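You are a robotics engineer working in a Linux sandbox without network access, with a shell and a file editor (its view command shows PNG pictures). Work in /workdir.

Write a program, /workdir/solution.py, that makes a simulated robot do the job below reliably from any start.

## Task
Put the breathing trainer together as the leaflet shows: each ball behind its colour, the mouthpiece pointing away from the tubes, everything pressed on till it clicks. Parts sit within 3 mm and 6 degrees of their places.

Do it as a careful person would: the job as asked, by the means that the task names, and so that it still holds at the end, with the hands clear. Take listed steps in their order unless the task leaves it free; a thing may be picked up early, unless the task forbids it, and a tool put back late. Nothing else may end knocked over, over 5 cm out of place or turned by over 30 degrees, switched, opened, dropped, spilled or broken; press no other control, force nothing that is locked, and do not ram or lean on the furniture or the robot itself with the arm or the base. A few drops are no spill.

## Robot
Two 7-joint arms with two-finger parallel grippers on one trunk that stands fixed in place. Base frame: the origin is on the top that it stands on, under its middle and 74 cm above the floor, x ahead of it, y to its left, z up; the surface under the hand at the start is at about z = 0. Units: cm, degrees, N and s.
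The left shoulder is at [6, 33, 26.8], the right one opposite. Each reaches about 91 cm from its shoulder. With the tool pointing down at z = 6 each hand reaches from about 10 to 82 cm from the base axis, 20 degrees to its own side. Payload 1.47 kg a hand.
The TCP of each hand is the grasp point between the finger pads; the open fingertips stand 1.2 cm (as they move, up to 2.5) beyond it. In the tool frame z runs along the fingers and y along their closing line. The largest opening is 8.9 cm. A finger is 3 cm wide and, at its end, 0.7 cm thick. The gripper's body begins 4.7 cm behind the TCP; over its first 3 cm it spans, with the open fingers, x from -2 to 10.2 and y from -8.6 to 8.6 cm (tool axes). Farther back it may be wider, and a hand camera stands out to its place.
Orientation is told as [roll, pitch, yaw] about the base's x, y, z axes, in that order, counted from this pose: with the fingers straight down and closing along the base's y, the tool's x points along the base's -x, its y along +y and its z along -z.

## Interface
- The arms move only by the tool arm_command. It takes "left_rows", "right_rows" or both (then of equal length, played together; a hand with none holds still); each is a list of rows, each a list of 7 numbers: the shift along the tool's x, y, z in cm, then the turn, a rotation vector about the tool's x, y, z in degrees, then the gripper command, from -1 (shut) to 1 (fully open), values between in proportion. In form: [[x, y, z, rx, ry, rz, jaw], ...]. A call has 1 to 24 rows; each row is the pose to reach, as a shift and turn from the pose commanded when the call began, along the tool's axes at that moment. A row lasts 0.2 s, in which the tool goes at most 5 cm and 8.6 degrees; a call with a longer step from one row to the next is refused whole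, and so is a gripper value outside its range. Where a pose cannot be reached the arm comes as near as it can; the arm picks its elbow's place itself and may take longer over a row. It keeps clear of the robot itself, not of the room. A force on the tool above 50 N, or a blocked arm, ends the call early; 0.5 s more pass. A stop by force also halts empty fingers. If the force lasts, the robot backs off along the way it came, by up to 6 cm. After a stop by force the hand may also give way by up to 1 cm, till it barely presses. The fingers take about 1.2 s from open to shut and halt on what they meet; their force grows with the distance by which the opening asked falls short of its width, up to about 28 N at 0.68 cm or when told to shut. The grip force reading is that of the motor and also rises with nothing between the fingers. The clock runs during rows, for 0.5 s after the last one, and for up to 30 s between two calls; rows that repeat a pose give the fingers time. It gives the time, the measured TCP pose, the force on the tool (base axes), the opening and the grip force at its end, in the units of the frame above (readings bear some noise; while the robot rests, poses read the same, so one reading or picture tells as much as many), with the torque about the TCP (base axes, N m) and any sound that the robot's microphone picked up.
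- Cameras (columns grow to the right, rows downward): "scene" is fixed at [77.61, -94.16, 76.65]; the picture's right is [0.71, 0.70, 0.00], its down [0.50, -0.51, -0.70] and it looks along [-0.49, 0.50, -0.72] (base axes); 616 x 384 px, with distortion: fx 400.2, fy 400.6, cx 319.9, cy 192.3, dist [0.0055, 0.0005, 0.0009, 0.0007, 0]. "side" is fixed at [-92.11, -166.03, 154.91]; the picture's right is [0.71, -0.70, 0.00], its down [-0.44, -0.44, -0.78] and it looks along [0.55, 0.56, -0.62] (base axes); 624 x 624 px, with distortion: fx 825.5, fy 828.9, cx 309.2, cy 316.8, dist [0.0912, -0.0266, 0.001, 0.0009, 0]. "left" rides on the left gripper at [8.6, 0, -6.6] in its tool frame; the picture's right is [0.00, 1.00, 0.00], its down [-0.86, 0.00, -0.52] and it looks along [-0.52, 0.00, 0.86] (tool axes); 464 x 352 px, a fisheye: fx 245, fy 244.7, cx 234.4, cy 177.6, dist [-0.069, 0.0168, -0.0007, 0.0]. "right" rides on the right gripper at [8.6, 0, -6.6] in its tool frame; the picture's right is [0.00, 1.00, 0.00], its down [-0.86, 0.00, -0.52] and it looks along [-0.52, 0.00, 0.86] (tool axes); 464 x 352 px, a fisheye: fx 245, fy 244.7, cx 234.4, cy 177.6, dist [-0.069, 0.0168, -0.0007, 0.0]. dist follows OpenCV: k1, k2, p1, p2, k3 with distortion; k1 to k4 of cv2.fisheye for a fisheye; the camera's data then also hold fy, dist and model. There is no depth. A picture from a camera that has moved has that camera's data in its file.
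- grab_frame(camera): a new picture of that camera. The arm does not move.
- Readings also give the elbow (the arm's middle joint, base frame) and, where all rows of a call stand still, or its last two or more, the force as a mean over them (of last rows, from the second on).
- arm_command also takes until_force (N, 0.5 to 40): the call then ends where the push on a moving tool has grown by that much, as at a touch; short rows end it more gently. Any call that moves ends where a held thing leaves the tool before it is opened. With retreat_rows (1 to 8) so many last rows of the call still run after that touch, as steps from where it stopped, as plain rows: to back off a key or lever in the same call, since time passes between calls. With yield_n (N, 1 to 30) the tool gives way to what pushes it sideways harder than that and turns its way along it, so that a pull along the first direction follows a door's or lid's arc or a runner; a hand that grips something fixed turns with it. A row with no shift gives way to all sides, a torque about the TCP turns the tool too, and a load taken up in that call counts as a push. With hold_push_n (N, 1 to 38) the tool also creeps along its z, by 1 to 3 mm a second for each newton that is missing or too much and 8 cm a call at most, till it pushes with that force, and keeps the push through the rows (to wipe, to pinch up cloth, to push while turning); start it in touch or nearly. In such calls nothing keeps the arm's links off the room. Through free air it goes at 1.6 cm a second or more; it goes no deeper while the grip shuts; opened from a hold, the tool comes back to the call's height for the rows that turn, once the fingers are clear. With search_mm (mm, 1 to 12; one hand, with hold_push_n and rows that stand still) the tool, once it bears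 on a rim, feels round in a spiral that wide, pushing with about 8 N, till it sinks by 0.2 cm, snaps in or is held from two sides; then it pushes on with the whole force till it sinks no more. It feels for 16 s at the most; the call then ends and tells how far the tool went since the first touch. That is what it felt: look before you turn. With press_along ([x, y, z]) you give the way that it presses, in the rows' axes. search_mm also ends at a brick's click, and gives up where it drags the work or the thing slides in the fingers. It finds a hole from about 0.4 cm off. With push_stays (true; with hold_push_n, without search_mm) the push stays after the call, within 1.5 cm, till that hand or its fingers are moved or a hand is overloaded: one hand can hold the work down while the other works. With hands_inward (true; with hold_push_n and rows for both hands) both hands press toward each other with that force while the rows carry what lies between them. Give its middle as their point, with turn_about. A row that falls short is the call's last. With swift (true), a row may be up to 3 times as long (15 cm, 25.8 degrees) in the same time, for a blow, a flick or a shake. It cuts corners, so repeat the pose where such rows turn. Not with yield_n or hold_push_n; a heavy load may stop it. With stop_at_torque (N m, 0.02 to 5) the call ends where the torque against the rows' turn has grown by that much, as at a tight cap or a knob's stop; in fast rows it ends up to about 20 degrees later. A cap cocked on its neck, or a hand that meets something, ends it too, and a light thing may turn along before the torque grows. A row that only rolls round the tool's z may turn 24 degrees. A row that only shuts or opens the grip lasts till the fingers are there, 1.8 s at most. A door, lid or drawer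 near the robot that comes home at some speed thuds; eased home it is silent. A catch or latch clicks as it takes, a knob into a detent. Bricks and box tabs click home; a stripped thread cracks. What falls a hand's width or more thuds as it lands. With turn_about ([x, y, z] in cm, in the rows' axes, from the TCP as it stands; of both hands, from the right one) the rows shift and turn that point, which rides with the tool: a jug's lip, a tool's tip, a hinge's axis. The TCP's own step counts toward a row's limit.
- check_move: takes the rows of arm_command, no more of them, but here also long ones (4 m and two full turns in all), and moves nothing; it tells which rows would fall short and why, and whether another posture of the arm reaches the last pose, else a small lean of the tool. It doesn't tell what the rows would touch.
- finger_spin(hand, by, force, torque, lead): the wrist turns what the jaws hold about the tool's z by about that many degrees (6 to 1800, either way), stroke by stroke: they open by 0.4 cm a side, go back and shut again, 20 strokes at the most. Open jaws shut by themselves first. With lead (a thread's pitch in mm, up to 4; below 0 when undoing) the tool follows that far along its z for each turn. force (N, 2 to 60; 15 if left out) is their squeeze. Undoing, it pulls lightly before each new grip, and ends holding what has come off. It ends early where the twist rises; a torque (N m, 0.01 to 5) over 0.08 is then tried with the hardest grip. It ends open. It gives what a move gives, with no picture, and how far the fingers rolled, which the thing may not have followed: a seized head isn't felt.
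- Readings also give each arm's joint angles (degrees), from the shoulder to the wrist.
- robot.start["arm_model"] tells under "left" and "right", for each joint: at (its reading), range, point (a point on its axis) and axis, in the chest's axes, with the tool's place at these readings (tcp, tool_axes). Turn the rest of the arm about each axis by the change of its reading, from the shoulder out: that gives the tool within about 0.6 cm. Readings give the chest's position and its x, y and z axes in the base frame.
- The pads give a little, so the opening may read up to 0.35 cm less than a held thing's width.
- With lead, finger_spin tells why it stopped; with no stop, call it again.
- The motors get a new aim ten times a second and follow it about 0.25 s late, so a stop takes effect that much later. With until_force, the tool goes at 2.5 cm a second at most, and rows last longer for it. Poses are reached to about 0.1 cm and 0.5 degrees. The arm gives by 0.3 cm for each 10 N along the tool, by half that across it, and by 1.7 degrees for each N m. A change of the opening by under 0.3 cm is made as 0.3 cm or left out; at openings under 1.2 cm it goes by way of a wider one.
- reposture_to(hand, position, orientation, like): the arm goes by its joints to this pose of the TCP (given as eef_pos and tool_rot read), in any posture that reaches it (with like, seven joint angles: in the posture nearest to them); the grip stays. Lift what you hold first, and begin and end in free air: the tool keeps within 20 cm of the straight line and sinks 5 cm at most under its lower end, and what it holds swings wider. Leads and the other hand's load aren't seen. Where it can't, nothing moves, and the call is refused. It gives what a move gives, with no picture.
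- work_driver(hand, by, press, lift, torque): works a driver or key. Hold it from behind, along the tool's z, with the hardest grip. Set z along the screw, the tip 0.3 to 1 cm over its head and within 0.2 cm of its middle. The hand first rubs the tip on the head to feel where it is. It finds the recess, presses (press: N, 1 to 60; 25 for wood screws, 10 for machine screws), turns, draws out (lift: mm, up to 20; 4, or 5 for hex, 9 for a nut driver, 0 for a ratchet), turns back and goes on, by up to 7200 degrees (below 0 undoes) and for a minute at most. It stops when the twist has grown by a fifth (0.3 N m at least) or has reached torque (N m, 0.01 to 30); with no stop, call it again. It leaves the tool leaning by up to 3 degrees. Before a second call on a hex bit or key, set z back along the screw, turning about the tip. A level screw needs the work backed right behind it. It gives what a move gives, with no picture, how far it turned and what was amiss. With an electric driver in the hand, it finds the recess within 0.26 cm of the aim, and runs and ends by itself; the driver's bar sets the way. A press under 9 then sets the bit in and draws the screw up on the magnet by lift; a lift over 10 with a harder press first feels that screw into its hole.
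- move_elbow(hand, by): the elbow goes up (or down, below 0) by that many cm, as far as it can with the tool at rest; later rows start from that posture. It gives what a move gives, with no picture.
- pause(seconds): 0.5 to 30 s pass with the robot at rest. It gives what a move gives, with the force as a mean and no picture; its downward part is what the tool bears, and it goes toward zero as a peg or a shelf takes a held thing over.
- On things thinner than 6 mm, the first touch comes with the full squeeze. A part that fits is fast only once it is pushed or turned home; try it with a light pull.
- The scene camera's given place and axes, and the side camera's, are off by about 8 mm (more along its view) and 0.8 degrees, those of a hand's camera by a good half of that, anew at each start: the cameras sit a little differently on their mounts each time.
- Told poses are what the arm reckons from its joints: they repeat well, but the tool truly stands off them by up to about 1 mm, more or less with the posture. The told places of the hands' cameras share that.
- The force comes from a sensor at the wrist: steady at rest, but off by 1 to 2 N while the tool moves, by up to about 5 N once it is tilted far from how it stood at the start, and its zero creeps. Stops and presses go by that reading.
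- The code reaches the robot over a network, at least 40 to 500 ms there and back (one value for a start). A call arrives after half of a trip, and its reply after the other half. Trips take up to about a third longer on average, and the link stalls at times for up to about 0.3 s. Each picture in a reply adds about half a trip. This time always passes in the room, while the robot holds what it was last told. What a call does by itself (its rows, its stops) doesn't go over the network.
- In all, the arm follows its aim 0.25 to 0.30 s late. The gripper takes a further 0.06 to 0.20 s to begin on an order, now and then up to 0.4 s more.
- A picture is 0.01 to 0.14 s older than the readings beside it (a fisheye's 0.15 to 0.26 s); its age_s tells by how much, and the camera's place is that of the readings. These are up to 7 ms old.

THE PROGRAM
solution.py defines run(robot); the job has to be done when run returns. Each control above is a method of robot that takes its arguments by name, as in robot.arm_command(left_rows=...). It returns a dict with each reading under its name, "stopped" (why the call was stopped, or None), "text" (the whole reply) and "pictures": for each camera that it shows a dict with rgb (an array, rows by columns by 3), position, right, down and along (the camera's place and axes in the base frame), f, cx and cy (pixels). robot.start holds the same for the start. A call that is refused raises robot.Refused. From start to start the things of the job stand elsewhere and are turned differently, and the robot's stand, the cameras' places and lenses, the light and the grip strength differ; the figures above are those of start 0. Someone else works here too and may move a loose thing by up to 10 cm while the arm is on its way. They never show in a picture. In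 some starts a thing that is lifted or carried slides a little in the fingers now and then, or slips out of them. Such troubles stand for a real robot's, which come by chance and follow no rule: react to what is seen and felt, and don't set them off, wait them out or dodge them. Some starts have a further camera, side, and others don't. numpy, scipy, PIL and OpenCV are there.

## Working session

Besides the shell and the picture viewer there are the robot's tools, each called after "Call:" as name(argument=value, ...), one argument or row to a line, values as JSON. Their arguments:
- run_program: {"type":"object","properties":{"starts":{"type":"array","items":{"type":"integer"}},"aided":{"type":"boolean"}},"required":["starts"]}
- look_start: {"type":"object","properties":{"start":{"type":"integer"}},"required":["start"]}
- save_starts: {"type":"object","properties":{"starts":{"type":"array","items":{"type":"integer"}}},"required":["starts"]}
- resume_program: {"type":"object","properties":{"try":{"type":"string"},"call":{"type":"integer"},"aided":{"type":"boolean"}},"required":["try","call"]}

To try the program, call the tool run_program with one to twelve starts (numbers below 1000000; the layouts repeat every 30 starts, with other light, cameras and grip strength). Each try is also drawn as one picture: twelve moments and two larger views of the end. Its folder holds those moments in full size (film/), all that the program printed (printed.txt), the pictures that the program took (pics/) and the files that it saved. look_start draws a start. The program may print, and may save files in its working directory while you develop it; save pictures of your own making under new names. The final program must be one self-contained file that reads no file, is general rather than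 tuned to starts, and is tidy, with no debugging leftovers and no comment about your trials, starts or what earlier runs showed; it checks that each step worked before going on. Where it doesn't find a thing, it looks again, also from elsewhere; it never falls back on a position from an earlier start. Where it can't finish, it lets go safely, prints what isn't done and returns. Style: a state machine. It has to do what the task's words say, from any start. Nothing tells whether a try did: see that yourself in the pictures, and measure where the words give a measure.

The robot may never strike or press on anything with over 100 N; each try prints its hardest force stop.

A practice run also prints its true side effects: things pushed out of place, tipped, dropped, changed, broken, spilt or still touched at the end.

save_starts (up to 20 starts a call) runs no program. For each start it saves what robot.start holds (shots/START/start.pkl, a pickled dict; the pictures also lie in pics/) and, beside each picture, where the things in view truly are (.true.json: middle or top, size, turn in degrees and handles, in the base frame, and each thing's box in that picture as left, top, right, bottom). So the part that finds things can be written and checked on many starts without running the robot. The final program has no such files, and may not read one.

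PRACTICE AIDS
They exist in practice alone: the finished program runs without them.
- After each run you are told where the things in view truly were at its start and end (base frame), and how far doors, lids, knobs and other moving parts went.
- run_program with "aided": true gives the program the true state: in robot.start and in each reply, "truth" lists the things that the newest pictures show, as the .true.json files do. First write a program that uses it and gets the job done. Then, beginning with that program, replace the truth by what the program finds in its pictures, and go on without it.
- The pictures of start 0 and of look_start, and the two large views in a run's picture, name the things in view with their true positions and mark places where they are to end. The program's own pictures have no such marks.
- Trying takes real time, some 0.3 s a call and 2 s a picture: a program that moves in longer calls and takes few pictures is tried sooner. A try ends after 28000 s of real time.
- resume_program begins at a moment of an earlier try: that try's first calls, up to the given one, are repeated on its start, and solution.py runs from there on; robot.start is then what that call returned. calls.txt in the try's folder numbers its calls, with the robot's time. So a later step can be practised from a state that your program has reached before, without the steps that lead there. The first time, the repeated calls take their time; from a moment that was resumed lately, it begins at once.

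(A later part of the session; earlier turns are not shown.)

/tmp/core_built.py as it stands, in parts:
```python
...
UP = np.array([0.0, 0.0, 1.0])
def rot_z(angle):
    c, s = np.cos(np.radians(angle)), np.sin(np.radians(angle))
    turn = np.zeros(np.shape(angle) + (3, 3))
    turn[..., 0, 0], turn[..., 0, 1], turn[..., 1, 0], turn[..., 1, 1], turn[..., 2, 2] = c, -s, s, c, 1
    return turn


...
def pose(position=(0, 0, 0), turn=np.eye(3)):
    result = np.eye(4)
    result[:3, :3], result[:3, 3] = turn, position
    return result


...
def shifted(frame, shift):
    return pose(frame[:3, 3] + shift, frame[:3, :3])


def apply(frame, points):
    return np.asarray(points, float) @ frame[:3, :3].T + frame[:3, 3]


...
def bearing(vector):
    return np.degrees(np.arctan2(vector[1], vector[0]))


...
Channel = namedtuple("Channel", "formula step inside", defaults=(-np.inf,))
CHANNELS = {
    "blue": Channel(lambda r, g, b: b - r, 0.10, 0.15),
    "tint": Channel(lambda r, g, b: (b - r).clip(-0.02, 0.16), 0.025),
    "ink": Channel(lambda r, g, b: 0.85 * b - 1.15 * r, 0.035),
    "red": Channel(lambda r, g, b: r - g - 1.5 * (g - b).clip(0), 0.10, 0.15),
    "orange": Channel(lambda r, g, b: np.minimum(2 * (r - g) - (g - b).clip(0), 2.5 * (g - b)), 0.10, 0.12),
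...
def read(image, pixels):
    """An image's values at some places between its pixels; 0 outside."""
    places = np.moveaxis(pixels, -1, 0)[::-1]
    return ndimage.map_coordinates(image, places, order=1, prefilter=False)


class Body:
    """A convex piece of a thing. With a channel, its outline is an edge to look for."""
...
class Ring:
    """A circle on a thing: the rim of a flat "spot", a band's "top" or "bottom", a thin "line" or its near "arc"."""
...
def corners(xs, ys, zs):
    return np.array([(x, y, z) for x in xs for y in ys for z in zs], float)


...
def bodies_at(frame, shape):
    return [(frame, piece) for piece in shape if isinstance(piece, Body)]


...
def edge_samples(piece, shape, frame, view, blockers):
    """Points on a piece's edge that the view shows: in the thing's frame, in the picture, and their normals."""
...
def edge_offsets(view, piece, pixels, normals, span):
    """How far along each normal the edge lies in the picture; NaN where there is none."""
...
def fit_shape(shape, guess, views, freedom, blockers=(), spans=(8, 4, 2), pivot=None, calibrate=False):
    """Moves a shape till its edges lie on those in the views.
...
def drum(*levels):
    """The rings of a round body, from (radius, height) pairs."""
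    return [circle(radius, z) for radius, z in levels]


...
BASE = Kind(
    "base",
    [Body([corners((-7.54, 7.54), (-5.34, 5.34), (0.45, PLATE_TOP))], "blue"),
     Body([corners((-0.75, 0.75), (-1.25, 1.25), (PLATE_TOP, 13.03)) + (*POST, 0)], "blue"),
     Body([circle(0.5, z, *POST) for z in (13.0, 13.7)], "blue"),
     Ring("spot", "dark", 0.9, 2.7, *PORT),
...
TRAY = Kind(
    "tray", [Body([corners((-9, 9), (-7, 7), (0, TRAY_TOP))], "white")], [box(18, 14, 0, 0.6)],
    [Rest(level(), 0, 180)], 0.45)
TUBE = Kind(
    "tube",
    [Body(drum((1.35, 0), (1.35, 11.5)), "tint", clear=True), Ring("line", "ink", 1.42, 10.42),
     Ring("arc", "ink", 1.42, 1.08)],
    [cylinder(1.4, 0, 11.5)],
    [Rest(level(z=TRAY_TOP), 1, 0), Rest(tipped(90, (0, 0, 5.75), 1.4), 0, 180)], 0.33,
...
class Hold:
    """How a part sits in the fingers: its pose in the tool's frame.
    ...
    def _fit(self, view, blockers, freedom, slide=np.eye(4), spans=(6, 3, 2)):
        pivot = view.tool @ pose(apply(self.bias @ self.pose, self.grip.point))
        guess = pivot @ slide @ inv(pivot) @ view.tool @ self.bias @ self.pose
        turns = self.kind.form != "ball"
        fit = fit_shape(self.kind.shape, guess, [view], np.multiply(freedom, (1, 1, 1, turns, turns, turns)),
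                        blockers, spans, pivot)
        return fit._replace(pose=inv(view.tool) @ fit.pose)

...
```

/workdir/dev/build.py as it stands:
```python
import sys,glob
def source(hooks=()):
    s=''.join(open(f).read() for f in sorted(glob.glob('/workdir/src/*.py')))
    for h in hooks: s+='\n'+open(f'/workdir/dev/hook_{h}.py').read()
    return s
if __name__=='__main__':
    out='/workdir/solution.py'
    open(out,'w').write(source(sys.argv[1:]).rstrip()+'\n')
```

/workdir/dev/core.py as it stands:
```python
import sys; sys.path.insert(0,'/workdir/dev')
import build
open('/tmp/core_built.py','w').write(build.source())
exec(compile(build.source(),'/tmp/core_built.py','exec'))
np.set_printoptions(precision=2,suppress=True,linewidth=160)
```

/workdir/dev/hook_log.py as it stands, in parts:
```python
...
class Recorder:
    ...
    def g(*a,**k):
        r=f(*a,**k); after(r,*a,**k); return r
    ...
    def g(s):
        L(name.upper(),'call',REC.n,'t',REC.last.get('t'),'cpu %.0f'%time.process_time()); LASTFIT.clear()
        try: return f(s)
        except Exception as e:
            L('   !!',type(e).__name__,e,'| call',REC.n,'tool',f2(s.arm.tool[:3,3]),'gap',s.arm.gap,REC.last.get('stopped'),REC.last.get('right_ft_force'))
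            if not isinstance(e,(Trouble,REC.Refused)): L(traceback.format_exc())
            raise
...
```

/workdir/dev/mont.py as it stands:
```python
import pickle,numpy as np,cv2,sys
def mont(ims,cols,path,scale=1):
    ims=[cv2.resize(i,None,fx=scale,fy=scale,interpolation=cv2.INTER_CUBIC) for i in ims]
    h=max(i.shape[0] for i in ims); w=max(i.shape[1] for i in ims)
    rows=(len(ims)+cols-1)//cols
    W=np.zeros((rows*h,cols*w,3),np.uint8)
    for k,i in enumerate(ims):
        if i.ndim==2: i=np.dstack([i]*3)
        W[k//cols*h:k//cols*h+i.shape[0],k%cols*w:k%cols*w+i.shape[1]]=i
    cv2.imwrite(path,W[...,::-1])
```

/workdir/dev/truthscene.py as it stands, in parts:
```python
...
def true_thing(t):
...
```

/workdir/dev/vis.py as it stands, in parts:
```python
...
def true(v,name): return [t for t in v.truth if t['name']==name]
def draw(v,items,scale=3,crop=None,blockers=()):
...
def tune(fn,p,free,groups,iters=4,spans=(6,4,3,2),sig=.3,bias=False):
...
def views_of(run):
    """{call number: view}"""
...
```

```bash
cd /workdir/runs; f(){ sed -e 's/ F \[.*\] \[/ [/' -e 's/gap [0-9.]* //' -e 's/sink True//' -e "s/\[\] n/n/" -e "s/\['heard: snap'\]//" -e 's/short//'| cut -c1-150; }; for r in 013_start34 013_start46 013_start49; do echo $r; grep -E "sink|plan |SLID" $r/log.txt | f | sed -e 's/.*plan (\(.\{14\}\).*lean\(.\{7\}\).*/\1\2/' -e 's/.*SLID/SLID/' | awk '/filter/{exit} {print}' | cut -c1-80| head -42; done; awk '/plan \(.cover/{p=1} p' 013_start31/log.txt | grep -E "sink|plan " | f | grep -B2 -A1 -E "CLICK|plan"
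```

```text
013_start34
'tube', True,  11>11 
SLID [-0.07 -0.00 0.03 0.00 -1.61 -0.03] err [-0.03 -0.13 0.16] tilt 1.7/1 n 61
    [1.46 6.00]  [-0.00 -0.05 0.51] F [-0.4, 0.7, 0.0]  n 63
    [1.41 6.00]  [-0.20 0.27 0.37] F [-1.1, 0.9, 0.0]  n 66
    [1.46 6.00]  [0.15 -0.28 0.51] F [-0.6, 0.8, 0.1]  n 71
    [1.42 6.00]  [-0.15 -0.11 0.51] F [-0.4, 0.8, 0.5]  n 76
    [1.40 6.00]  [0.18 0.14 0.51] F [-0.2, 1.0, 0.0]  n 79
    [1.48 6.00]  [-0.39 0.21 0.51] F [-0.2, 1.2, 0.4]  n 82
    [1.43 6.00]  [0.42 -0.18 0.56] F [-0.6, 1.1, 0.0]  n 85
    [1.45 6.00]  [0.06 0.31 0.53] F [-0.2, 0.9, 0.1]  n 88
    [1.43 6.00]  [-0.05 -0.43 0.52] F [-0.2, 0.8, -0.1]  n 92
    [1.45 6.00]  [-0.24 0.30 -0.05] F [-0.3, 1.2, 1.3]  n 96
    [0.10 22.00]  [-0.16 0.09 -0.21] F [-0.8, -0.1, 0.5] CLICK  n 97
'tube', True,  11>11 
    [1.34 6.00]  [-0.03 0.02 0.53] F [-0.5, 0.8, 0.3]  n 122
    [1.47 6.00]  [-0.21 -0.08 -0.03] F [-0.6, 1.1, 1.4]  n 125
    [0.10 22.00]  [-0.17 -0.07 -0.13] F [-2.2, 1.7, 2.3] CLICK  n 126
'tube', True,  0>0 co
SLID [-0.24 -0.00 0.22 -0.00 -0.92 -0.00] err [-0.27 -0.05 0.36] tilt 1.1/0 n 14
    [1.44 6.00]  [-0.01 0.01 0.26] F [-0.5, 0.5, 0.9]  n 151
    [1.42 6.00]  [0.27 0.07 -0.28] F [-0.5, 0.6, 1.1]  n 154
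    [0.10 22.00]  [0.14 0.06 -0.40] F [-1.8, 1.4, 1.8] CLICK  n 155
'red ball', Tr 31>0 c
'yellow ball', 22>0 c
SLID [0.20 -0.00 -0.21 0.00 -0.00 -0.00] err [0.26 -0.11 -0.04] n 206
'green ball',  22>0 c
SLID [0.17 -0.00 -0.14 -0.00 0.00 0.00] err [0.44 0.07 -0.00] n 235
'cover', True, 0>0 co
    [2.21 6.00]  [0.07 -0.03 0.66] F [-0.9, 0.7, 0.6]  n 268
    [0.76 25.00]  [0.07 -0.09 0.65] F [-0.2, -0.1, 0.9]  n 269
    [0.75 33.00]  [0.08 -0.08 0.65] F [-0.1, -0.1, 0.6]  n 270
    [2.25 36.00]  [22.33 -48.52 16.77] F [-0.1, 0.2, 1.1] CLICK  n 281
013_start46
'tube', True,  11>11 
SLID [-0.09 -0.00 0.08 0.00 -0.50 -0.00] err [-0.36 -0.10 0.09] tilt 0.5/0 n 57
SLID [-0.20 -0.00 0.17 0.00 -1.49 -0.01] err [-0.73 -0.13 0.29] tilt 1.6/1 n 60
    [1.38 6.00]  [0.14 -0.10 0.47] F [0.2, -0.3, 0.1]  n 62
    [1.39 6.00]  [-0.22 0.15 0.48] F [0.0, -0.3, 0.2]  n 65
    [1.40 6.00]  [0.17 -0.28 0.50] F [0.0, -0.2, 0.4]  n 68
    [1.46 6.00]  [-0.13 -0.13 0.50] F [-0.1, 0.1, 0.6]  n 71
    [1.42 6.00]  [0.09 0.13 0.50] F [0.4, -0.1, 0.1]  n 74
    [1.41 6.00]  [-0.38 0.12 0.49] F [0.0, -0.2, 0.3]  n 77
    [1.41 6.00]  [0.43 -0.08 0.51] F [0.0, 0.0, 0.3]  n 80
    [1.43 6.00]  [-0.06 0.39 0.48] F [0.1, -0.2, 0.1]  n 83
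    [1.48 6.00]  [0.01 -0.43 0.49] F [0.3, -0.2, -0.1]  n 86
    [1.41 6.00]  [-0.29 0.50 -0.06] F [0.1, -0.2, 0.7]  n 89
    [0.10 22.00]  [-0.13 0.33 -0.23] F [-0.2, -1.0, 0.2] CLICK  n 90
'tube', True,  0>0 co
SLID [-0.34 -0.00 0.30 0.00 -3.08 -0.00] err [-0.84 -0.19 0.25] tilt 3.1/0 n 110
    [1.43 6.00]  [0.03 -0.08 0.32] F [-0.3, 0.0, 0.3]  n 116
    [1.38 6.00]  [-0.19 0.00 0.34] F [0.0, 0.1, 0.6]  n 119
    [1.46 6.00]  [0.34 -0.00 0.35] F [0.4, -0.5, 0.5]  n 122
    [1.38 6.00]  [0.01 -0.26 0.35] F [0.0, 0.3, 0.5]  n 125
    [1.37 6.00]  [0.05 0.27 0.34] F [0.1, -0.1, 0.4]  n 128
    [1.34 6.00]  [-0.30 -0.25 0.33] F [-0.2, 0.0, 0.6]  n 132
    [1.45 6.00]  [0.39 0.28 0.32] F [0.2, -0.2, 0.2]  n 135
    [1.39 6.00]  [-0.35 0.27 0.33] F [-0.2, 0.3, 0.8]  n 138
    [1.43 6.00]  [0.40 -0.21 0.33] F [-0.3, -0.1, 0.7]  n 141
    [1.35 6.00]  [-0.52 -0.07 0.31] F [-0.1, -0.3, 0.1]  n 144
    [1.41 6.00]  [0.55 0.02 0.35] F [0.2, -0.3, 0.4]  n 147
SLID [0.02 -0.00 0.06 0.00 -3.27 -0.00] err [-0.93 -0.17 0.34] tilt 3.3/1 n 151
SLID [0.20 0.00 -0.18 -0.00 1.65 0.00] err [-0.59 -0.19 0.20] tilt 1.3/4 n 154
    [1.34 6.00]  [-0.03 -0.06 0.44] F [-0.2, 0.0, 0.4]  n 159
    [1.36 6.00]  [-0.23 -0.11 0.43] F [0.0, -0.2, 0.3]  n 162
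    [1.37 6.00]  [0.24 0.05 0.43] F [0.0, 0.0, 0.6]  n 167
    [1.47 6.00]  [0.13 -0.25 0.46] F [-0.4, 0.1, 0.4]  n 170
    [1.41 6.00]  [-0.06 0.20 0.44] F [-0.3, 0.0, 0.7]  n 173
    [1.47 6.00]  [-0.15 -0.43 0.44] F [0.0, -0.4, -0.1]  n 176
    [1.36 6.00]  [0.23 0.34 0.47] F [-0.2, -0.4, 0.7]  n 179
    [1.38 6.00]  [-0.31 0.11 0.46] F [0.0, 0.2, 0.4]  n 183
    [1.43 6.00]  [0.38 -0.16 0.46] F [-0.2, -0.1, 0.4]  n 186
    [1.37 6.00]  [-0.50 -0.35 0.24] F [0.0, -0.3, 0.0]  n 189
    [0.34 22.00]  [-0.29 -0.23 -0.26] F [-0.2, 1.1, 1.1] CLICK  n 190
'tube', True,  0>0 co
SLID [0.50 -0.00 -0.48 -0.00 -1.78 0.01] err [-0.01 0.02 -0.37] tilt 1.8/0 n 207
013_start49
'base', False, 11>11 
    [1.30 2.50]  [-0.01 0.01 0.03] F [0.0, -0.2, -1.9]  n 62
'tube', True,  0>0 co
    [1.36 6.00]  [0.04 0.00 0.54] F [-0.2, -0.3, 0.8]  n 88
    [1.55 6.00]  [-0.16 0.09 -0.03] F [0.0, -0.5, 0.8]  n 91
    [0.10 22.00]  [-0.11 0.10 -0.15] F [-0.5, -0.3, 0.4] CLICK  n 92
'tube', True,  0>0 co
SLID [-0.09 0.00 0.07 0.00 -0.97 0.01] err [-0.38 0.09 0.27] tilt 1.0/1 n 112
    [1.42 6.00]  [0.06 -0.02 0.43] F [-0.1, -0.4, 0.5]  n 117
    [1.44 6.00]  [0.02 -0.23 0.27] F [-0.2, -0.3, -0.3]  n 120
    [1.43 6.00]  [0.12 0.26 0.44] F [-0.5, 0.2, 0.2]  n 124
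    [1.39 6.00]  [0.31 -0.01 0.44] F [-0.4, -0.5, 0.5]  n 127
    [1.41 6.00]  [-0.23 0.04 0.39] F [-0.5, -0.1, 0.4]  n 130
    [1.39 6.00]  [0.30 -0.31 0.45] F [0.4, -0.1, 0.4]  n 133
    [1.41 6.00]  [-0.21 0.31 0.42] F [-0.4, -0.4, 0.8]  n 136
    [1.39 6.00]  [-0.22 -0.33 0.43] F [-0.2, -0.4, -0.3]  n 140
    [1.32 6.00]  [0.34 0.34 0.42] F [0.2, -0.2, 0.1]  n 143
    [1.41 6.00]  [0.05 -0.56 0.43] F [0.0, -0.2, 0.3]  n 146
    [1.41 6.00]  [-0.00 0.56 0.42] F [-0.1, -0.2, 0.5]  n 149
SLID [-0.16 0.00 0.07 0.00 -0.30 0.00] err [-0.59 0.15 0.28] tilt 0.1/2 n 156
    [1.37 6.00]  [-0.06 0.02 0.35] F [-0.2, -0.5, 0.5]  n 161
    [1.45 6.00]  [0.09 -0.22 0.33] F [-0.4, -0.4, 0.5]  n 164
    [1.42 6.00]  [0.02 0.33 0.35] F [-0.6, -0.3, 0.4]  n 167
    [1.42 6.00]  [0.30 0.03 0.36] F [-0.4, -0.5, 0.4]  n 170
    [1.49 6.00]  [-0.28 -0.01 0.34] F [-0.2, -0.5, 0.7]  n 173
    [1.34 6.00]  [0.32 -0.26 0.36] F [-0.4, -0.2, 0.7]  n 177
    [1.45 6.00]  [-0.17 0.24 0.34] F [-0.3, -0.3, 0.3]  n 181
    [1.45 6.00]  [-0.32 -0.32 0.34] F [-0.1, -0.2, 0.5]  n 185
    [1.41 6.00]  [0.27 0.28 0.37] F [-0.4, -0.9, 0.7]  n 189
    [1.33 6.00]  [0.08 -0.51 -0.21] F [-0.4, -0.3, 1.2]  n 193
    [0.10 22.00]  [0.10 -0.45 -0.27] F [-1.3, 2.2, 2.5] CLICK  n 194
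'tube', True,  0>0 co
SLID [-0.20 -0.00 -0.08 0.00 -0.52 0.00] err [-0.41 0.12 0.30] tilt 0.4/1 n 214
SLID [-0.15 0.00 0.09 0.00 -2.20 0.01] err [-0.72 0.08 0.29] tilt 2.2/1 n 217
    [1.35 6.00]  [0.03 -0.02 0.29] F [-0.5, -0.5, 0.5]  n 219
    [1.37 6.00]  [0.00 -0.23 0.27] F [-0.5, -0.2, 0.4]  n 222
    [1.37 6.00]  [-0.05 0.20 0.26] F [-0.4, -0.4, 0.4]  n 225
    [1.40 6.00]  [0.30 0.00 0.31] F [-0.4, -0.2, 0.4]  n 228
    [1.42 6.00]  [-0.27 0.03 0.30] F [-0.4, 0.0, 0.5]  n 231
    [1.37 6.00]  [0.23 -0.30 0.28] F [-0.4, -0.3, 0.4]  n 235
    [1.38 6.00]  [-0.30 0.21 0.29] F [-0.1, -1.0, 0.6]  n 238
    [1.46 6.00]  [-0.27 -0.32 0.28] F [-0.4, -0.3, 0.5]  n 241
   plan ('cover', True, 'lean 0>0 cost 1.1', '[33.55 -52.99 0.23]', '[17.52 -49.33 12.50]')
    [2.17 6.00]  [0.01 -0.02 0.27] F [-1.4, 0.4, 0.7]  n 640
    [0.37 25.00]  [0.01 -0.05 0.15] F [-0.9, 1.2, -0.4] CLICK  n 641
   plan ('filter', True, 'lean 22>22 cost 2.7', '[19.97 -63.89 0.23]', '[15.90 -56.33 1.55]')
    [1.97 6.00]  [-0.07 -0.07 1.11] F [-0.5, -0.2, 0.8]  n 703
--
    [2.13 6.00]  [0.20 0.10 1.36] F [-0.2, 0.0, 0.7]  n 862
    [2.16 6.00]  [-0.16 -0.14 0.28] F [0.2, -0.5, 1.0]  n 865
    [0.38 22.00]  [-0.20 -0.10 0.16] F [-0.6, 0.4, 1.5] CLICK  n 866
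   plan ('mouthpiece', True, 'lean 0>0 cost 1.8', '[34.49 -73.00 0.06]', '[15.94 -56.40 4.40]')
    [1.94 6.00]  [0.10 -0.02 0.90] F [0.2, 0.2, 0.7]  n 897
--
    [2.00 6.00]  [0.11 -0.17 0.87] F [-0.1, 0.1, 0.7]  n 910
    [1.94 6.00]  [0.13 0.30 0.45] F [-0.3, -1.3, 0.4]  n 913
    [0.55 17.00]  [0.08 0.42 -0.14] F [0.1, -1.0, 1.5] CLICK  n 914
```

```bash
cd /workdir/dev; cat > replay.py <<'E'
from vis import *
from truthscene import true_thing
KN={'tube':'clear tube','cover':'trainer cover','filter':'air filter','base':'trainer base'}
def episodes(run):
    """(kind name, [pick views], [held views]) from a log"""
    V=views_of(run); txt=open(f'/workdir/runs/{run}/log.txt').read().split('\n'); out=[]; cur=None
    for i,l in enumerate(txt):
        m=re.match(r"   plan \('([a-z ]+)'",l)
        if m: name=m[1]
        m=re.match(r'PICK call (\d+)',l)
        if m: n0=int(m[1])
        if l.startswith('   hold0'):
            ns=[n for n in V if n>n0][:3]; cur=(name,[V[n] for n in ns[:2]],[V[ns[2]]]); out.append(cur)
        m=re.match(r'   hold .* n (\d+)$',l)
        if m: cur[2].append(V[int(m[1])])
    return out
def near_true(v,name):
    T=true(v,KN.get(name,name))
    return min(T,key=lambda t:norm(apply(inv(v.tool),t['centre'])-(0,0,4))) if T else None
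def true_blockers(v,but):
    out=[]
    for t in v.truth:
        th=t is not but and true_thing(t)
        if th and th.kind is not TRAY: out+=bodies_at(th.pose,th.kind.shape)
    return out
def common(run):
    E=np.array([m.split() for m in re.findall(r'track base True .* err \[(.*?)\]',open(f'/workdir/runs/{run}/log.txt').read())],float)
    return np.median(E,0)
E
cat > t.py <<'E'
from replay import *
import os
R={}
for run in sorted(r for r in os.listdir('/workdir/runs') if r.startswith('013')):
    off=common(run)
    for name,P,H in episodes(run):
        t=near_true(P[1],name); th=true_thing(t); bl=true_blockers(P[1],t)
        if t['tilt']>10 or name=='base': continue
        row=[]
        shape=th.kind.shape
        for z,sh,vs in ((.4,shape,P),(0,shape,P),(0,shape,P[1:]),(0,[Body(drum((1.35, 0), (1.35, 11.5)), None, clear=True)]+shape[1:] if name=='tube' else shape,P)):
            f=fit_shape(sh,th.pose,vs,(1,1,z,0,0,0 if th.kind.form else 10),bl,(6,3,2)); e=f.pose[:3,3]-th.pose[:3,3]-off*(1,1,0)
            a=rot_z(bearing(P[1].tool[:3,1])+90); row+=list(e@a)[:3 if z else 2]
        R.setdefault(name[-4:],[]).append(row)
for k,v in R.items():
    print(k,len(v),'\n mean',np.mean(v,0),'\n rms ',np.sqrt(np.mean(np.square(v),0)))
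E
python3 t.py
```

```text
tube 14 
 mean [-0.06  0.01 -0.1   0.02  0.01  0.02  0.01  0.01  0.01] 
 rms  [0.08 0.06 0.12 0.05 0.06 0.05 0.06 0.05 0.06]
ball 9 
 mean [-0.02  0.   -0.01 -0.01  0.   -0.    0.01 -0.01  0.  ] 
 rms  [0.06 0.07 0.06 0.05 0.07 0.05 0.07 0.05 0.07]
over 3 
 mean [ 0.04  0.    0.11  0.02  0.    0.02 -0.    0.02  0.  ] 
 rms  [0.05 0.03 0.11 0.03 0.03 0.02 0.03 0.03 0.03]
lter 3 
 mean [ 0.06 -0.    0.07 -0.01 -0.01 -0.02 -0.01 -0.01 -0.01] 
 rms  [0.1  0.05 0.1  0.09 0.05 0.1  0.06 0.09 0.05]
iece 1 
 mean [-0.01 -0.06 -0.05  0.01 -0.05  0.01 -0.06  0.01 -0.05] 
 rms  [0.01 0.06 0.05 0.01 0.05 0.01 0.06 0.01 0.05]
```

```bash
cd /workdir/dev; cat > t.py <<'E'
from replay import *
import os
from types import SimpleNamespace as NS
arcs=[Body(drum((1.35, 0), (1.35, 11.5)), None, clear=True)]+TUBE.shape[1:]
arcs[0].channel=None
R=[]
for run in sorted(r for r in os.listdir('/workdir/runs') if r.startswith('013')):
    off=common(run)
    for name,P,H in episodes(run):
        if name!='tube': continue
        t=near_true(P[1],name); th=true_thing(t)
        f=fit_shape(TUBE.shape,th.pose,P,(1,1,0,0,0,0),true_blockers(P[1],t),(6,3,2))
        frame=inv(H[0].tool)@f.pose; frame=shifted(frame,apply(frame,TUBE.grips[0].point)*(0,-1,0))
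        h=Hold(NS(kind=TUBE._replace(shape=arcs),grip=TUBE.grips[0]),frame,H[0],true_blockers(H[0],near_true(H[0],name)))
        s='%s %.2f |'%(run[4:],h.first_score)
        for v in H[1:4]:
            f=h._fit(v,true_blockers(v,near_true(v,name)),(.1,0,.1,0,1,0)); F=inv(h.bias)@f.pose
            d=np.r_[(apply(F,(0,0,10.5))-apply(frame,(0,0,10.5)))[::2],(F[:3,3]-frame[:3,3])[0]]
            s+=' %.2f/%d %s'%(f.score,f.seen,d); R.append(d)
        print(s)
print(np.sqrt(np.mean(np.square(R),0)),abs(np.array(R)).max(0))
E
python3 t.py
```

```text
start31 0.84 | 0.92/52 [ 0.01 -0.01  0.  ] 0.86/59 [ 0.01 -0.01  0.  ] 0.93/43 [-0.   -0.01 -0.03]
start31 0.96 | 0.94/57 [ 0.01  0.   -0.02] 0.85/57 [ 0.02 -0.01 -0.04] 0.91/43 [ 0.01 -0.01 -0.09]
start31 0.96 | 0.86/61 [0.   0.   0.01] 0.96/47 [-0.    0.   -0.01] 0.83/29 [-0.   -0.   -0.01]
start32 0.96 | 0.96/68 [ 0.   -0.    0.03] 0.90/68 [ 0.01 -0.    0.05] 0.91/53 [-0.02  0.01 -0.02]
start34 0.95 | 0.96/67 [ 0.02 -0.01  0.01] 0.98/67 [ 0.03 -0.02  0.01] 0.90/51 [-0.   -0.   -0.07]
start34 0.95 | 0.96/65 [-0.01  0.01 -0.01] 0.88/64 [-0.02  0.02 -0.02] 0.85/48 [-0.01  0.01  0.02]
start34 0.91 | 0.95/63 [-0.01  0.01  0.02] 0.49/51 [-0.01  0.01 -0.04] 0.00/0 [-0.  0. -0.]
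start46 0.97 | 0.97/65 [-0.    0.   -0.02] 0.83/65 [-0.01  0.01 -0.01] 0.94/50 [-0.01  0.   -0.04]
start46 0.90 | 0.94/67 [-0.    0.    0.01] 0.94/54 [-0.02  0.02 -0.01] 0.85/54 [-0.    0.01  0.  ]
start46 0.74 | 0.93/62 [ 0.18 -0.14  0.05] 0.96/49 [ 0.12 -0.1  -0.29] 0.71/28 [-0.05 -0.09 -0.08]
start49 0.95 | 0.97/66 [-0.    0.    0.01] 0.96/58 [-0.01  0.01 -0.02] 0.90/52 [-0.01  0.   -0.01]
start49 0.92 | 0.95/72 [-0.01  0.01  0.01] 0.77/44 [-0.01  0.   -0.03] 0.72/25 [-0.02  0.02  0.  ]
start49 0.89 | 0.97/66 [ 0.01 -0.01  0.02] 0.58/41 [-0.13 -0.13 -0.09] 0.00/0 [0. 0. 0.]
start57 0.91 | 0.93/52 [ 0.01 -0.01  0.01] 0.95/52 [-0.05 -0.02 -0.03] 0.97/55 [-0.05 -0.02 -0.03]
[0.04 0.04 0.06] [0.18 0.14 0.29]
```

```bash
cd /workdir/dev; cat > t.py <<'E'
from replay import *
from types import SimpleNamespace as NS
arcs=TUBE.shape[1:]; ims=[]
for run in ('013_start46','013_start49'):
    name,P,H=[e for e in episodes(run) if e[0]=='tube'][2]
    t=near_true(P[1],name); th=true_thing(t)
    f=fit_shape(TUBE.shape,th.pose,P,(1,1,0,0,0,0),true_blockers(P[1],t),(6,3,2))
    frame=inv(H[0].tool)@f.pose; frame=shifted(frame,apply(frame,TUBE.grips[0].point)*(0,-1,0))
    h=Hold(NS(kind=TUBE._replace(shape=arcs),grip=TUBE.grips[0]),frame,H[0],true_blockers(H[0],near_true(H[0],name)))
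    for v in H[:4]:
        ims.append(draw(v,[(arcs,v.tool@h.bias@frame)],scale=3,blockers=true_blockers(v,near_true(v,name)))[380:920,480:920])
mont(ims,4,'/tmp/a.png')
E
python3 t.py
```

```text
(no output)
```

View /tmp/a.png

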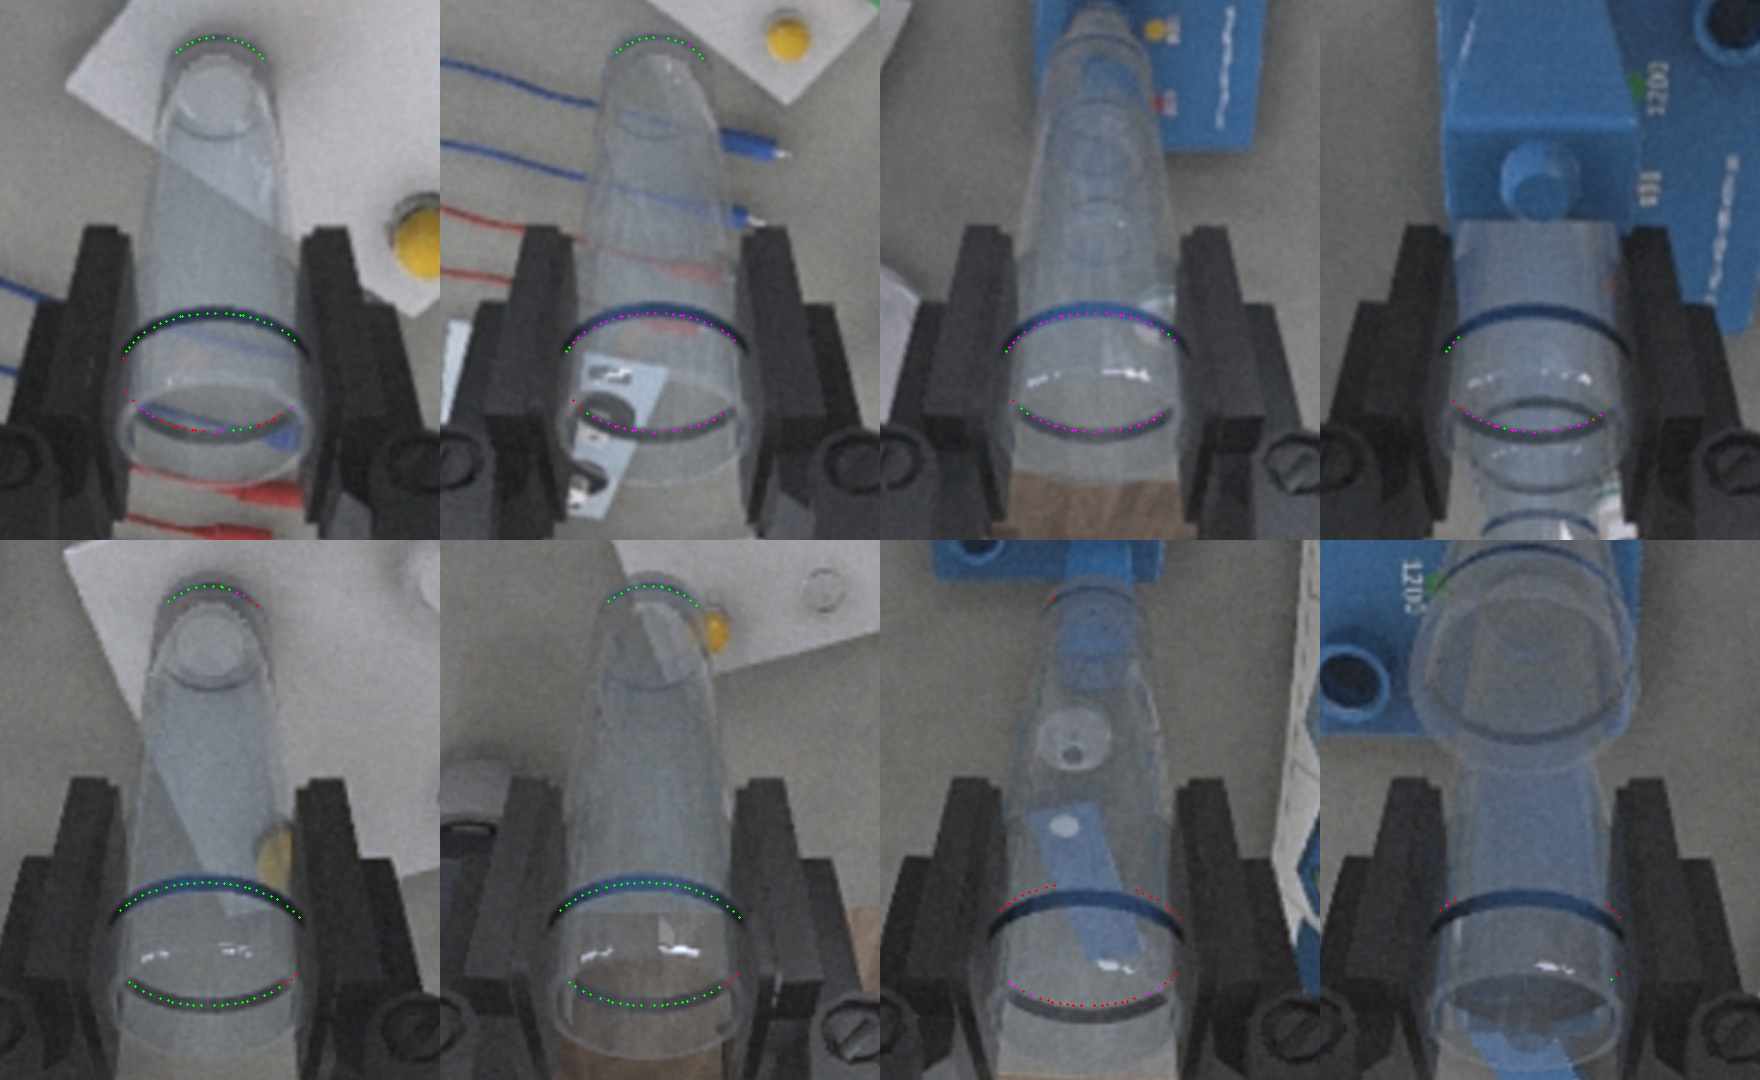

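```bash
cd /workdir/dev; cat > t.py <<'E'
from replay import *
import os
from types import SimpleNamespace as NS
import core
core.CHANNELS['shade']=Channel(lambda r,g,b:-(r+g)/2,0.06)
arcs=[Ring("line", "shade", 1.42, 10.42),Ring("arc", "shade", 1.42, 1.08)]
R=[]
for run in sorted(r for r in os.listdir('/workdir/runs') if r.startswith('013')):
    off=common(run)
    for name,P,H in episodes(run):
        if name!='tube': continue
        t=near_true(P[1],name); th=true_thing(t)
        f=fit_shape(TUBE.shape,th.pose,P,(1,1,0,0,0,0),true_blockers(P[1],t),(6,3,2))
        frame=inv(H[0].tool)@f.pose; frame=shifted(frame,apply(frame,TUBE.grips[0].point)*(0,-1,0))
        h=Hold(NS(kind=TUBE._replace(shape=arcs),grip=TUBE.grips[0]),frame,H[0],true_blockers(H[0],near_true(H[0],name)))
        s='%s %.2f |'%(run[4:],h.first_score); c0=apply(inv(H[0].tool),near_true(H[0],name)['centre'])
        for v in H[1:4]:
            f=h._fit(v,true_blockers(v,near_true(v,name)),(.1,0,.1,0,1,0),spans=(10,5,2)); F=inv(h.bias)@f.pose
            d=np.r_[(apply(F,(0,0,10.5))-apply(frame,(0,0,10.5)))[::2],(F[:3,3]-frame[:3,3])[0]]
            s+=' %.2f/%d %s'%(f.score,f.seen,d); R.append(d)
            if abs(d).max()>.15: s+=' TRUE '+str(apply(inv(v.tool),near_true(v,name)['centre'])-c0)
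        print(s)
print(np.sqrt(np.mean(np.square(R),0)),abs(np.array(R)).max(0))
E
python3 t.py
```

```text
start31 0.81 | 0.93/59 [ 0.01 -0.01 -0.  ] 0.87/59 [ 0.02 -0.03  0.04] 0.80/59 [ 0.02 -0.02  0.02]
start31 0.99 | 0.97/57 [ 0.03 -0.01  0.  ] 0.89/57 [ 0.02 -0.01 -0.03] 0.98/43 [ 0.01 -0.01 -0.08]
start31 0.85 | 0.85/59 [-0.  0.  0.] 0.82/61 [ 0.01 -0.01  0.03] 0.91/47 [-0.  0. -0.]
start32 0.96 | 0.96/68 [ 0.01 -0.01  0.04] 0.82/68 [ 0.02 -0.01  0.06] 0.67/68 [ 0.02 -0.02  0.05]
start34 0.91 | 0.78/67 [ 0.05 -0.05  0.  ] 0.88/67 [ 0.01 -0.01 -0.02] 0.69/67 [ 0.02 -0.02  0.01]
start34 0.94 | 0.91/64 [-0.    0.01 -0.01] 0.94/64 [ 0.    0.01 -0.03] 0.91/47 [-0.    0.03  0.01]
start34 0.92 | 0.91/63 [ 0.03 -0.02  0.08] 0.95/63 [ 0.02 -0.02  0.03] 0.83/48 [ 0.01 -0.01 -0.02]
start46 0.95 | 0.86/64 [-0.02  0.02 -0.04] 0.92/66 [ 0.01 -0.01 -0.02] 0.85/66 [-0.01  0.   -0.02]
start46 0.86 | 0.87/67 [ 0.01 -0.01  0.07] 0.78/67 [-0.01  0.02  0.02] 0.86/66 [-0.01  0.01  0.01]
start46 0.86 | 0.93/63 [0.06 0.01 0.03] 0.78/63 [ 0.05  0.02 -0.01] 0.90/51 [ 0.04 -0.01 -0.07]
start49 0.91 | 0.89/67 [ 0.   -0.    0.01] 0.95/67 [ 0.01 -0.    0.02] 0.93/67 [-0.    0.   -0.02]
start49 0.87 | 0.96/72 [ 0.03 -0.02  0.09] 0.74/71 [ 0.01 -0.    0.  ] 0.91/56 [-0.01  0.01 -0.  ]
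start49 0.86 | 0.90/65 [ 0.02 -0.01  0.04] 0.90/64 [-0.11 -0.15 -0.01] TRUE [ 0.04  0.14 -0.15] 0.72/50 [-0.12 -0.14 -0.1 ]
start57 0.83 | 0.83/63 [-0.01  0.01 -0.01] 0.82/60 [-0.04 -0.03  0.01] 0.88/60 [-0.05 -0.02  0.  ]
[0.03 0.04 0.04] [0.12 0.15 0.1 ]
```

```bash
cd /workdir/dev; cat > t.py <<'E'
from replay import *
ims=[]
for run in ('013_start34','013_start46','013_start31'):
    name,P,H=[e for e in episodes(run) if e[0]=='filter'][0]
    v=H[3]; t=true(v,'trainer base')[0]; b=true_thing(t); bl=true_blockers(v,t)
    f=fit_shape(BASE.shape,b.pose,[v],FLAT,bl); print(f.score,f.pose[:3,3]-b.pose[:3,3])
    for p in BASE.shape:
        pts,px,n=edge_samples(p,BASE.shape,f.pose,v,bl)
        if len(px): o=edge_offsets(v,p,px,n,4); print('  ',p.channel,len(o),np.mean(o==o).round(2),np.nanmedian(o).round(2),np.nanmedian(abs(o)).round(2))
    ims.append(draw(v,[(BASE.shape,f.pose)],scale=2,blockers=bl)[100:600,200:900])
mont(ims,3,'/tmp/a.png')
E
python3 t.py 2>/dev/null
```

```text
0.45536089259274726 [ 0.18 -0.11  0.  ]
   blue 76 1.0 -0.11 0.17
   blue 21 1.0 0.25 0.45
   dark 34 1.0 0.03 0.33
   paint 10 1.0 -0.35 1.86
   paint 8 1.0 -2.69 2.69
   paint 13 1.0 -1.63 2.61
0.4500601392133129 [-0.13  0.07  0.  ]
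   blue 78 1.0 0.03 0.17
   blue 39 0.97 0.31 0.31
   dark 23 1.0 0.15 0.3
   paint 11 0.91 -1.4 2.45
   paint 13 1.0 -2.48 2.49
   paint 14 0.93 -1.99 2.8
0.5549091465645172 [ 0.04 -0.05  0.  ]
   blue 77 1.0 -0.15 0.24
   blue 28 0.93 0.75 0.75
   dark 21 1.0 0.38 0.38
   paint 11 1.0 -1.02 1.24
   paint 12 1.0 -0.97 1.53
   paint 12 1.0 -1.77 1.95
```

View /tmp/a.png

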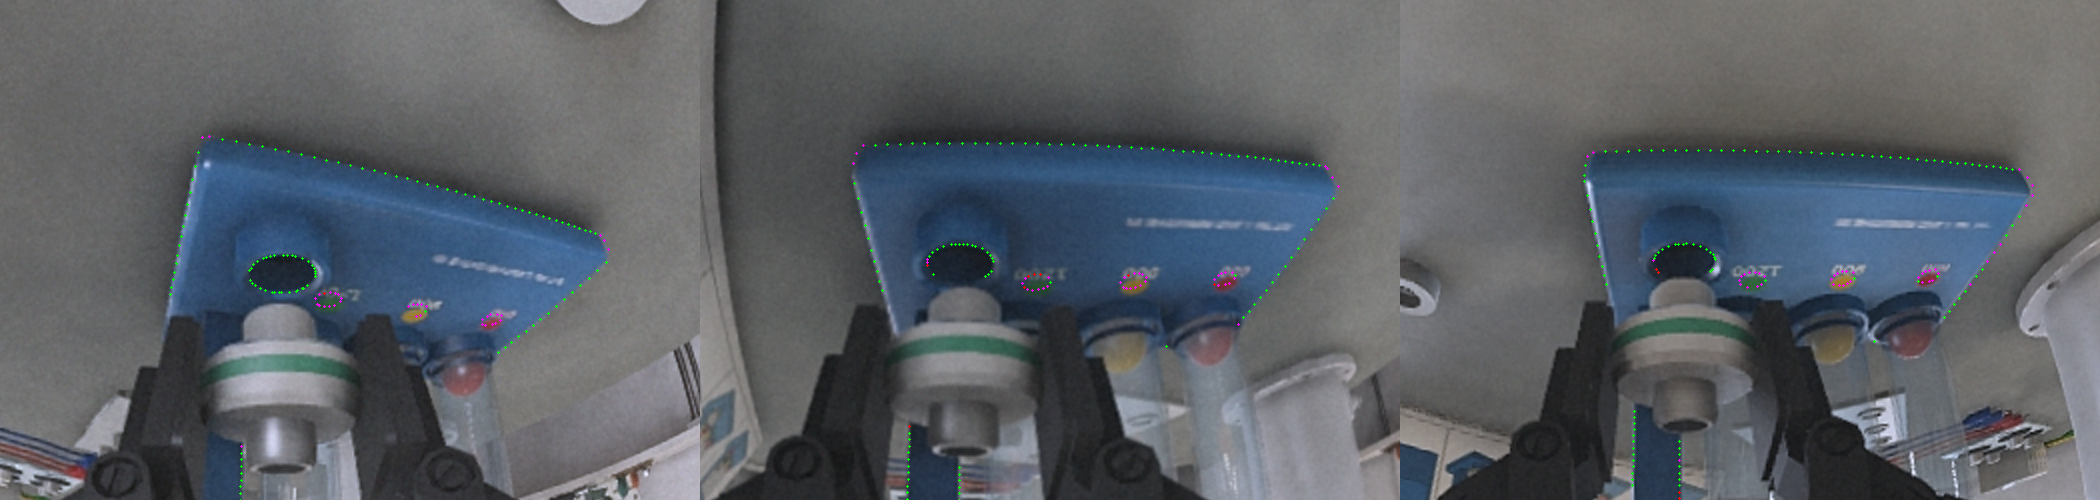

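```bash
cd /workdir/dev; cat > t.py <<'E'
from replay import *
import os
def fn(p):
    return [Body([corners((-p[11], p[11]), (-p[12], p[12]), (p[13], p[14]))], "blue")]+BASE.shape[1:3]+[Ring("spot", "dark", p[7], p[8], p[9],p[10])]+[Ring("spot", "paint", p[6], p[4], x,p[3]) for x in p[:3]]
G=[]
for run in sorted(r for r in os.listdir('/workdir/runs') if r.startswith('013')):
    V=views_of(run); ns=sorted(V); sets=[[V[n] for n in ns[6:10]]]
    for name,P,H in episodes(run):
        if name in('filter','mouthpiece') and len(H)>3: sets.append(H[2:4])
    for k,vs in enumerate(sets):
        t=true(vs[-1],'trainer base')[0]; b=true_thing(t); bl=true_blockers(vs[-1],t)
        f=fit_shape(BASE.shape,shifted(b.pose,-UP*b.pose[2,3]),vs,FLAT,bl)
        G.append(dict(views=vs,pose=f.pose,freedom=(1,1,0,0,0,5),blockers=bl,calib=0 if k else .3))
p=[-4.9,-1.1,2.34,-.22,1.46,0,.47,.9,2.7,4.8,-3.0,7.54,5.34,.45,1.46]
p=tune(fn,p,[0,1,2,3,4,6,7,8,9,10],G,iters=5)
print([round(fit_shape(fn(p),g['pose'],g['views'][-1:],FLAT,g['blockers']).score,2) for g in G])
E
python3 t.py 2>&1 | tail
```

```text
4 5811 med|r| 0.188 [-4.9  -1.11  2.28 -0.2   1.67  0.    0.42  0.91  2.7   4.8  -3.01  7.54  5.34  0.45  1.46]
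[np.float64(1.0), np.float64(0.94), np.float64(0.89), np.float64(1.0), np.float64(0.99), np.float64(0.97), np.float64(0.98), np.float64(0.95), np.float64(1.0), np.float64(1.0)]
```

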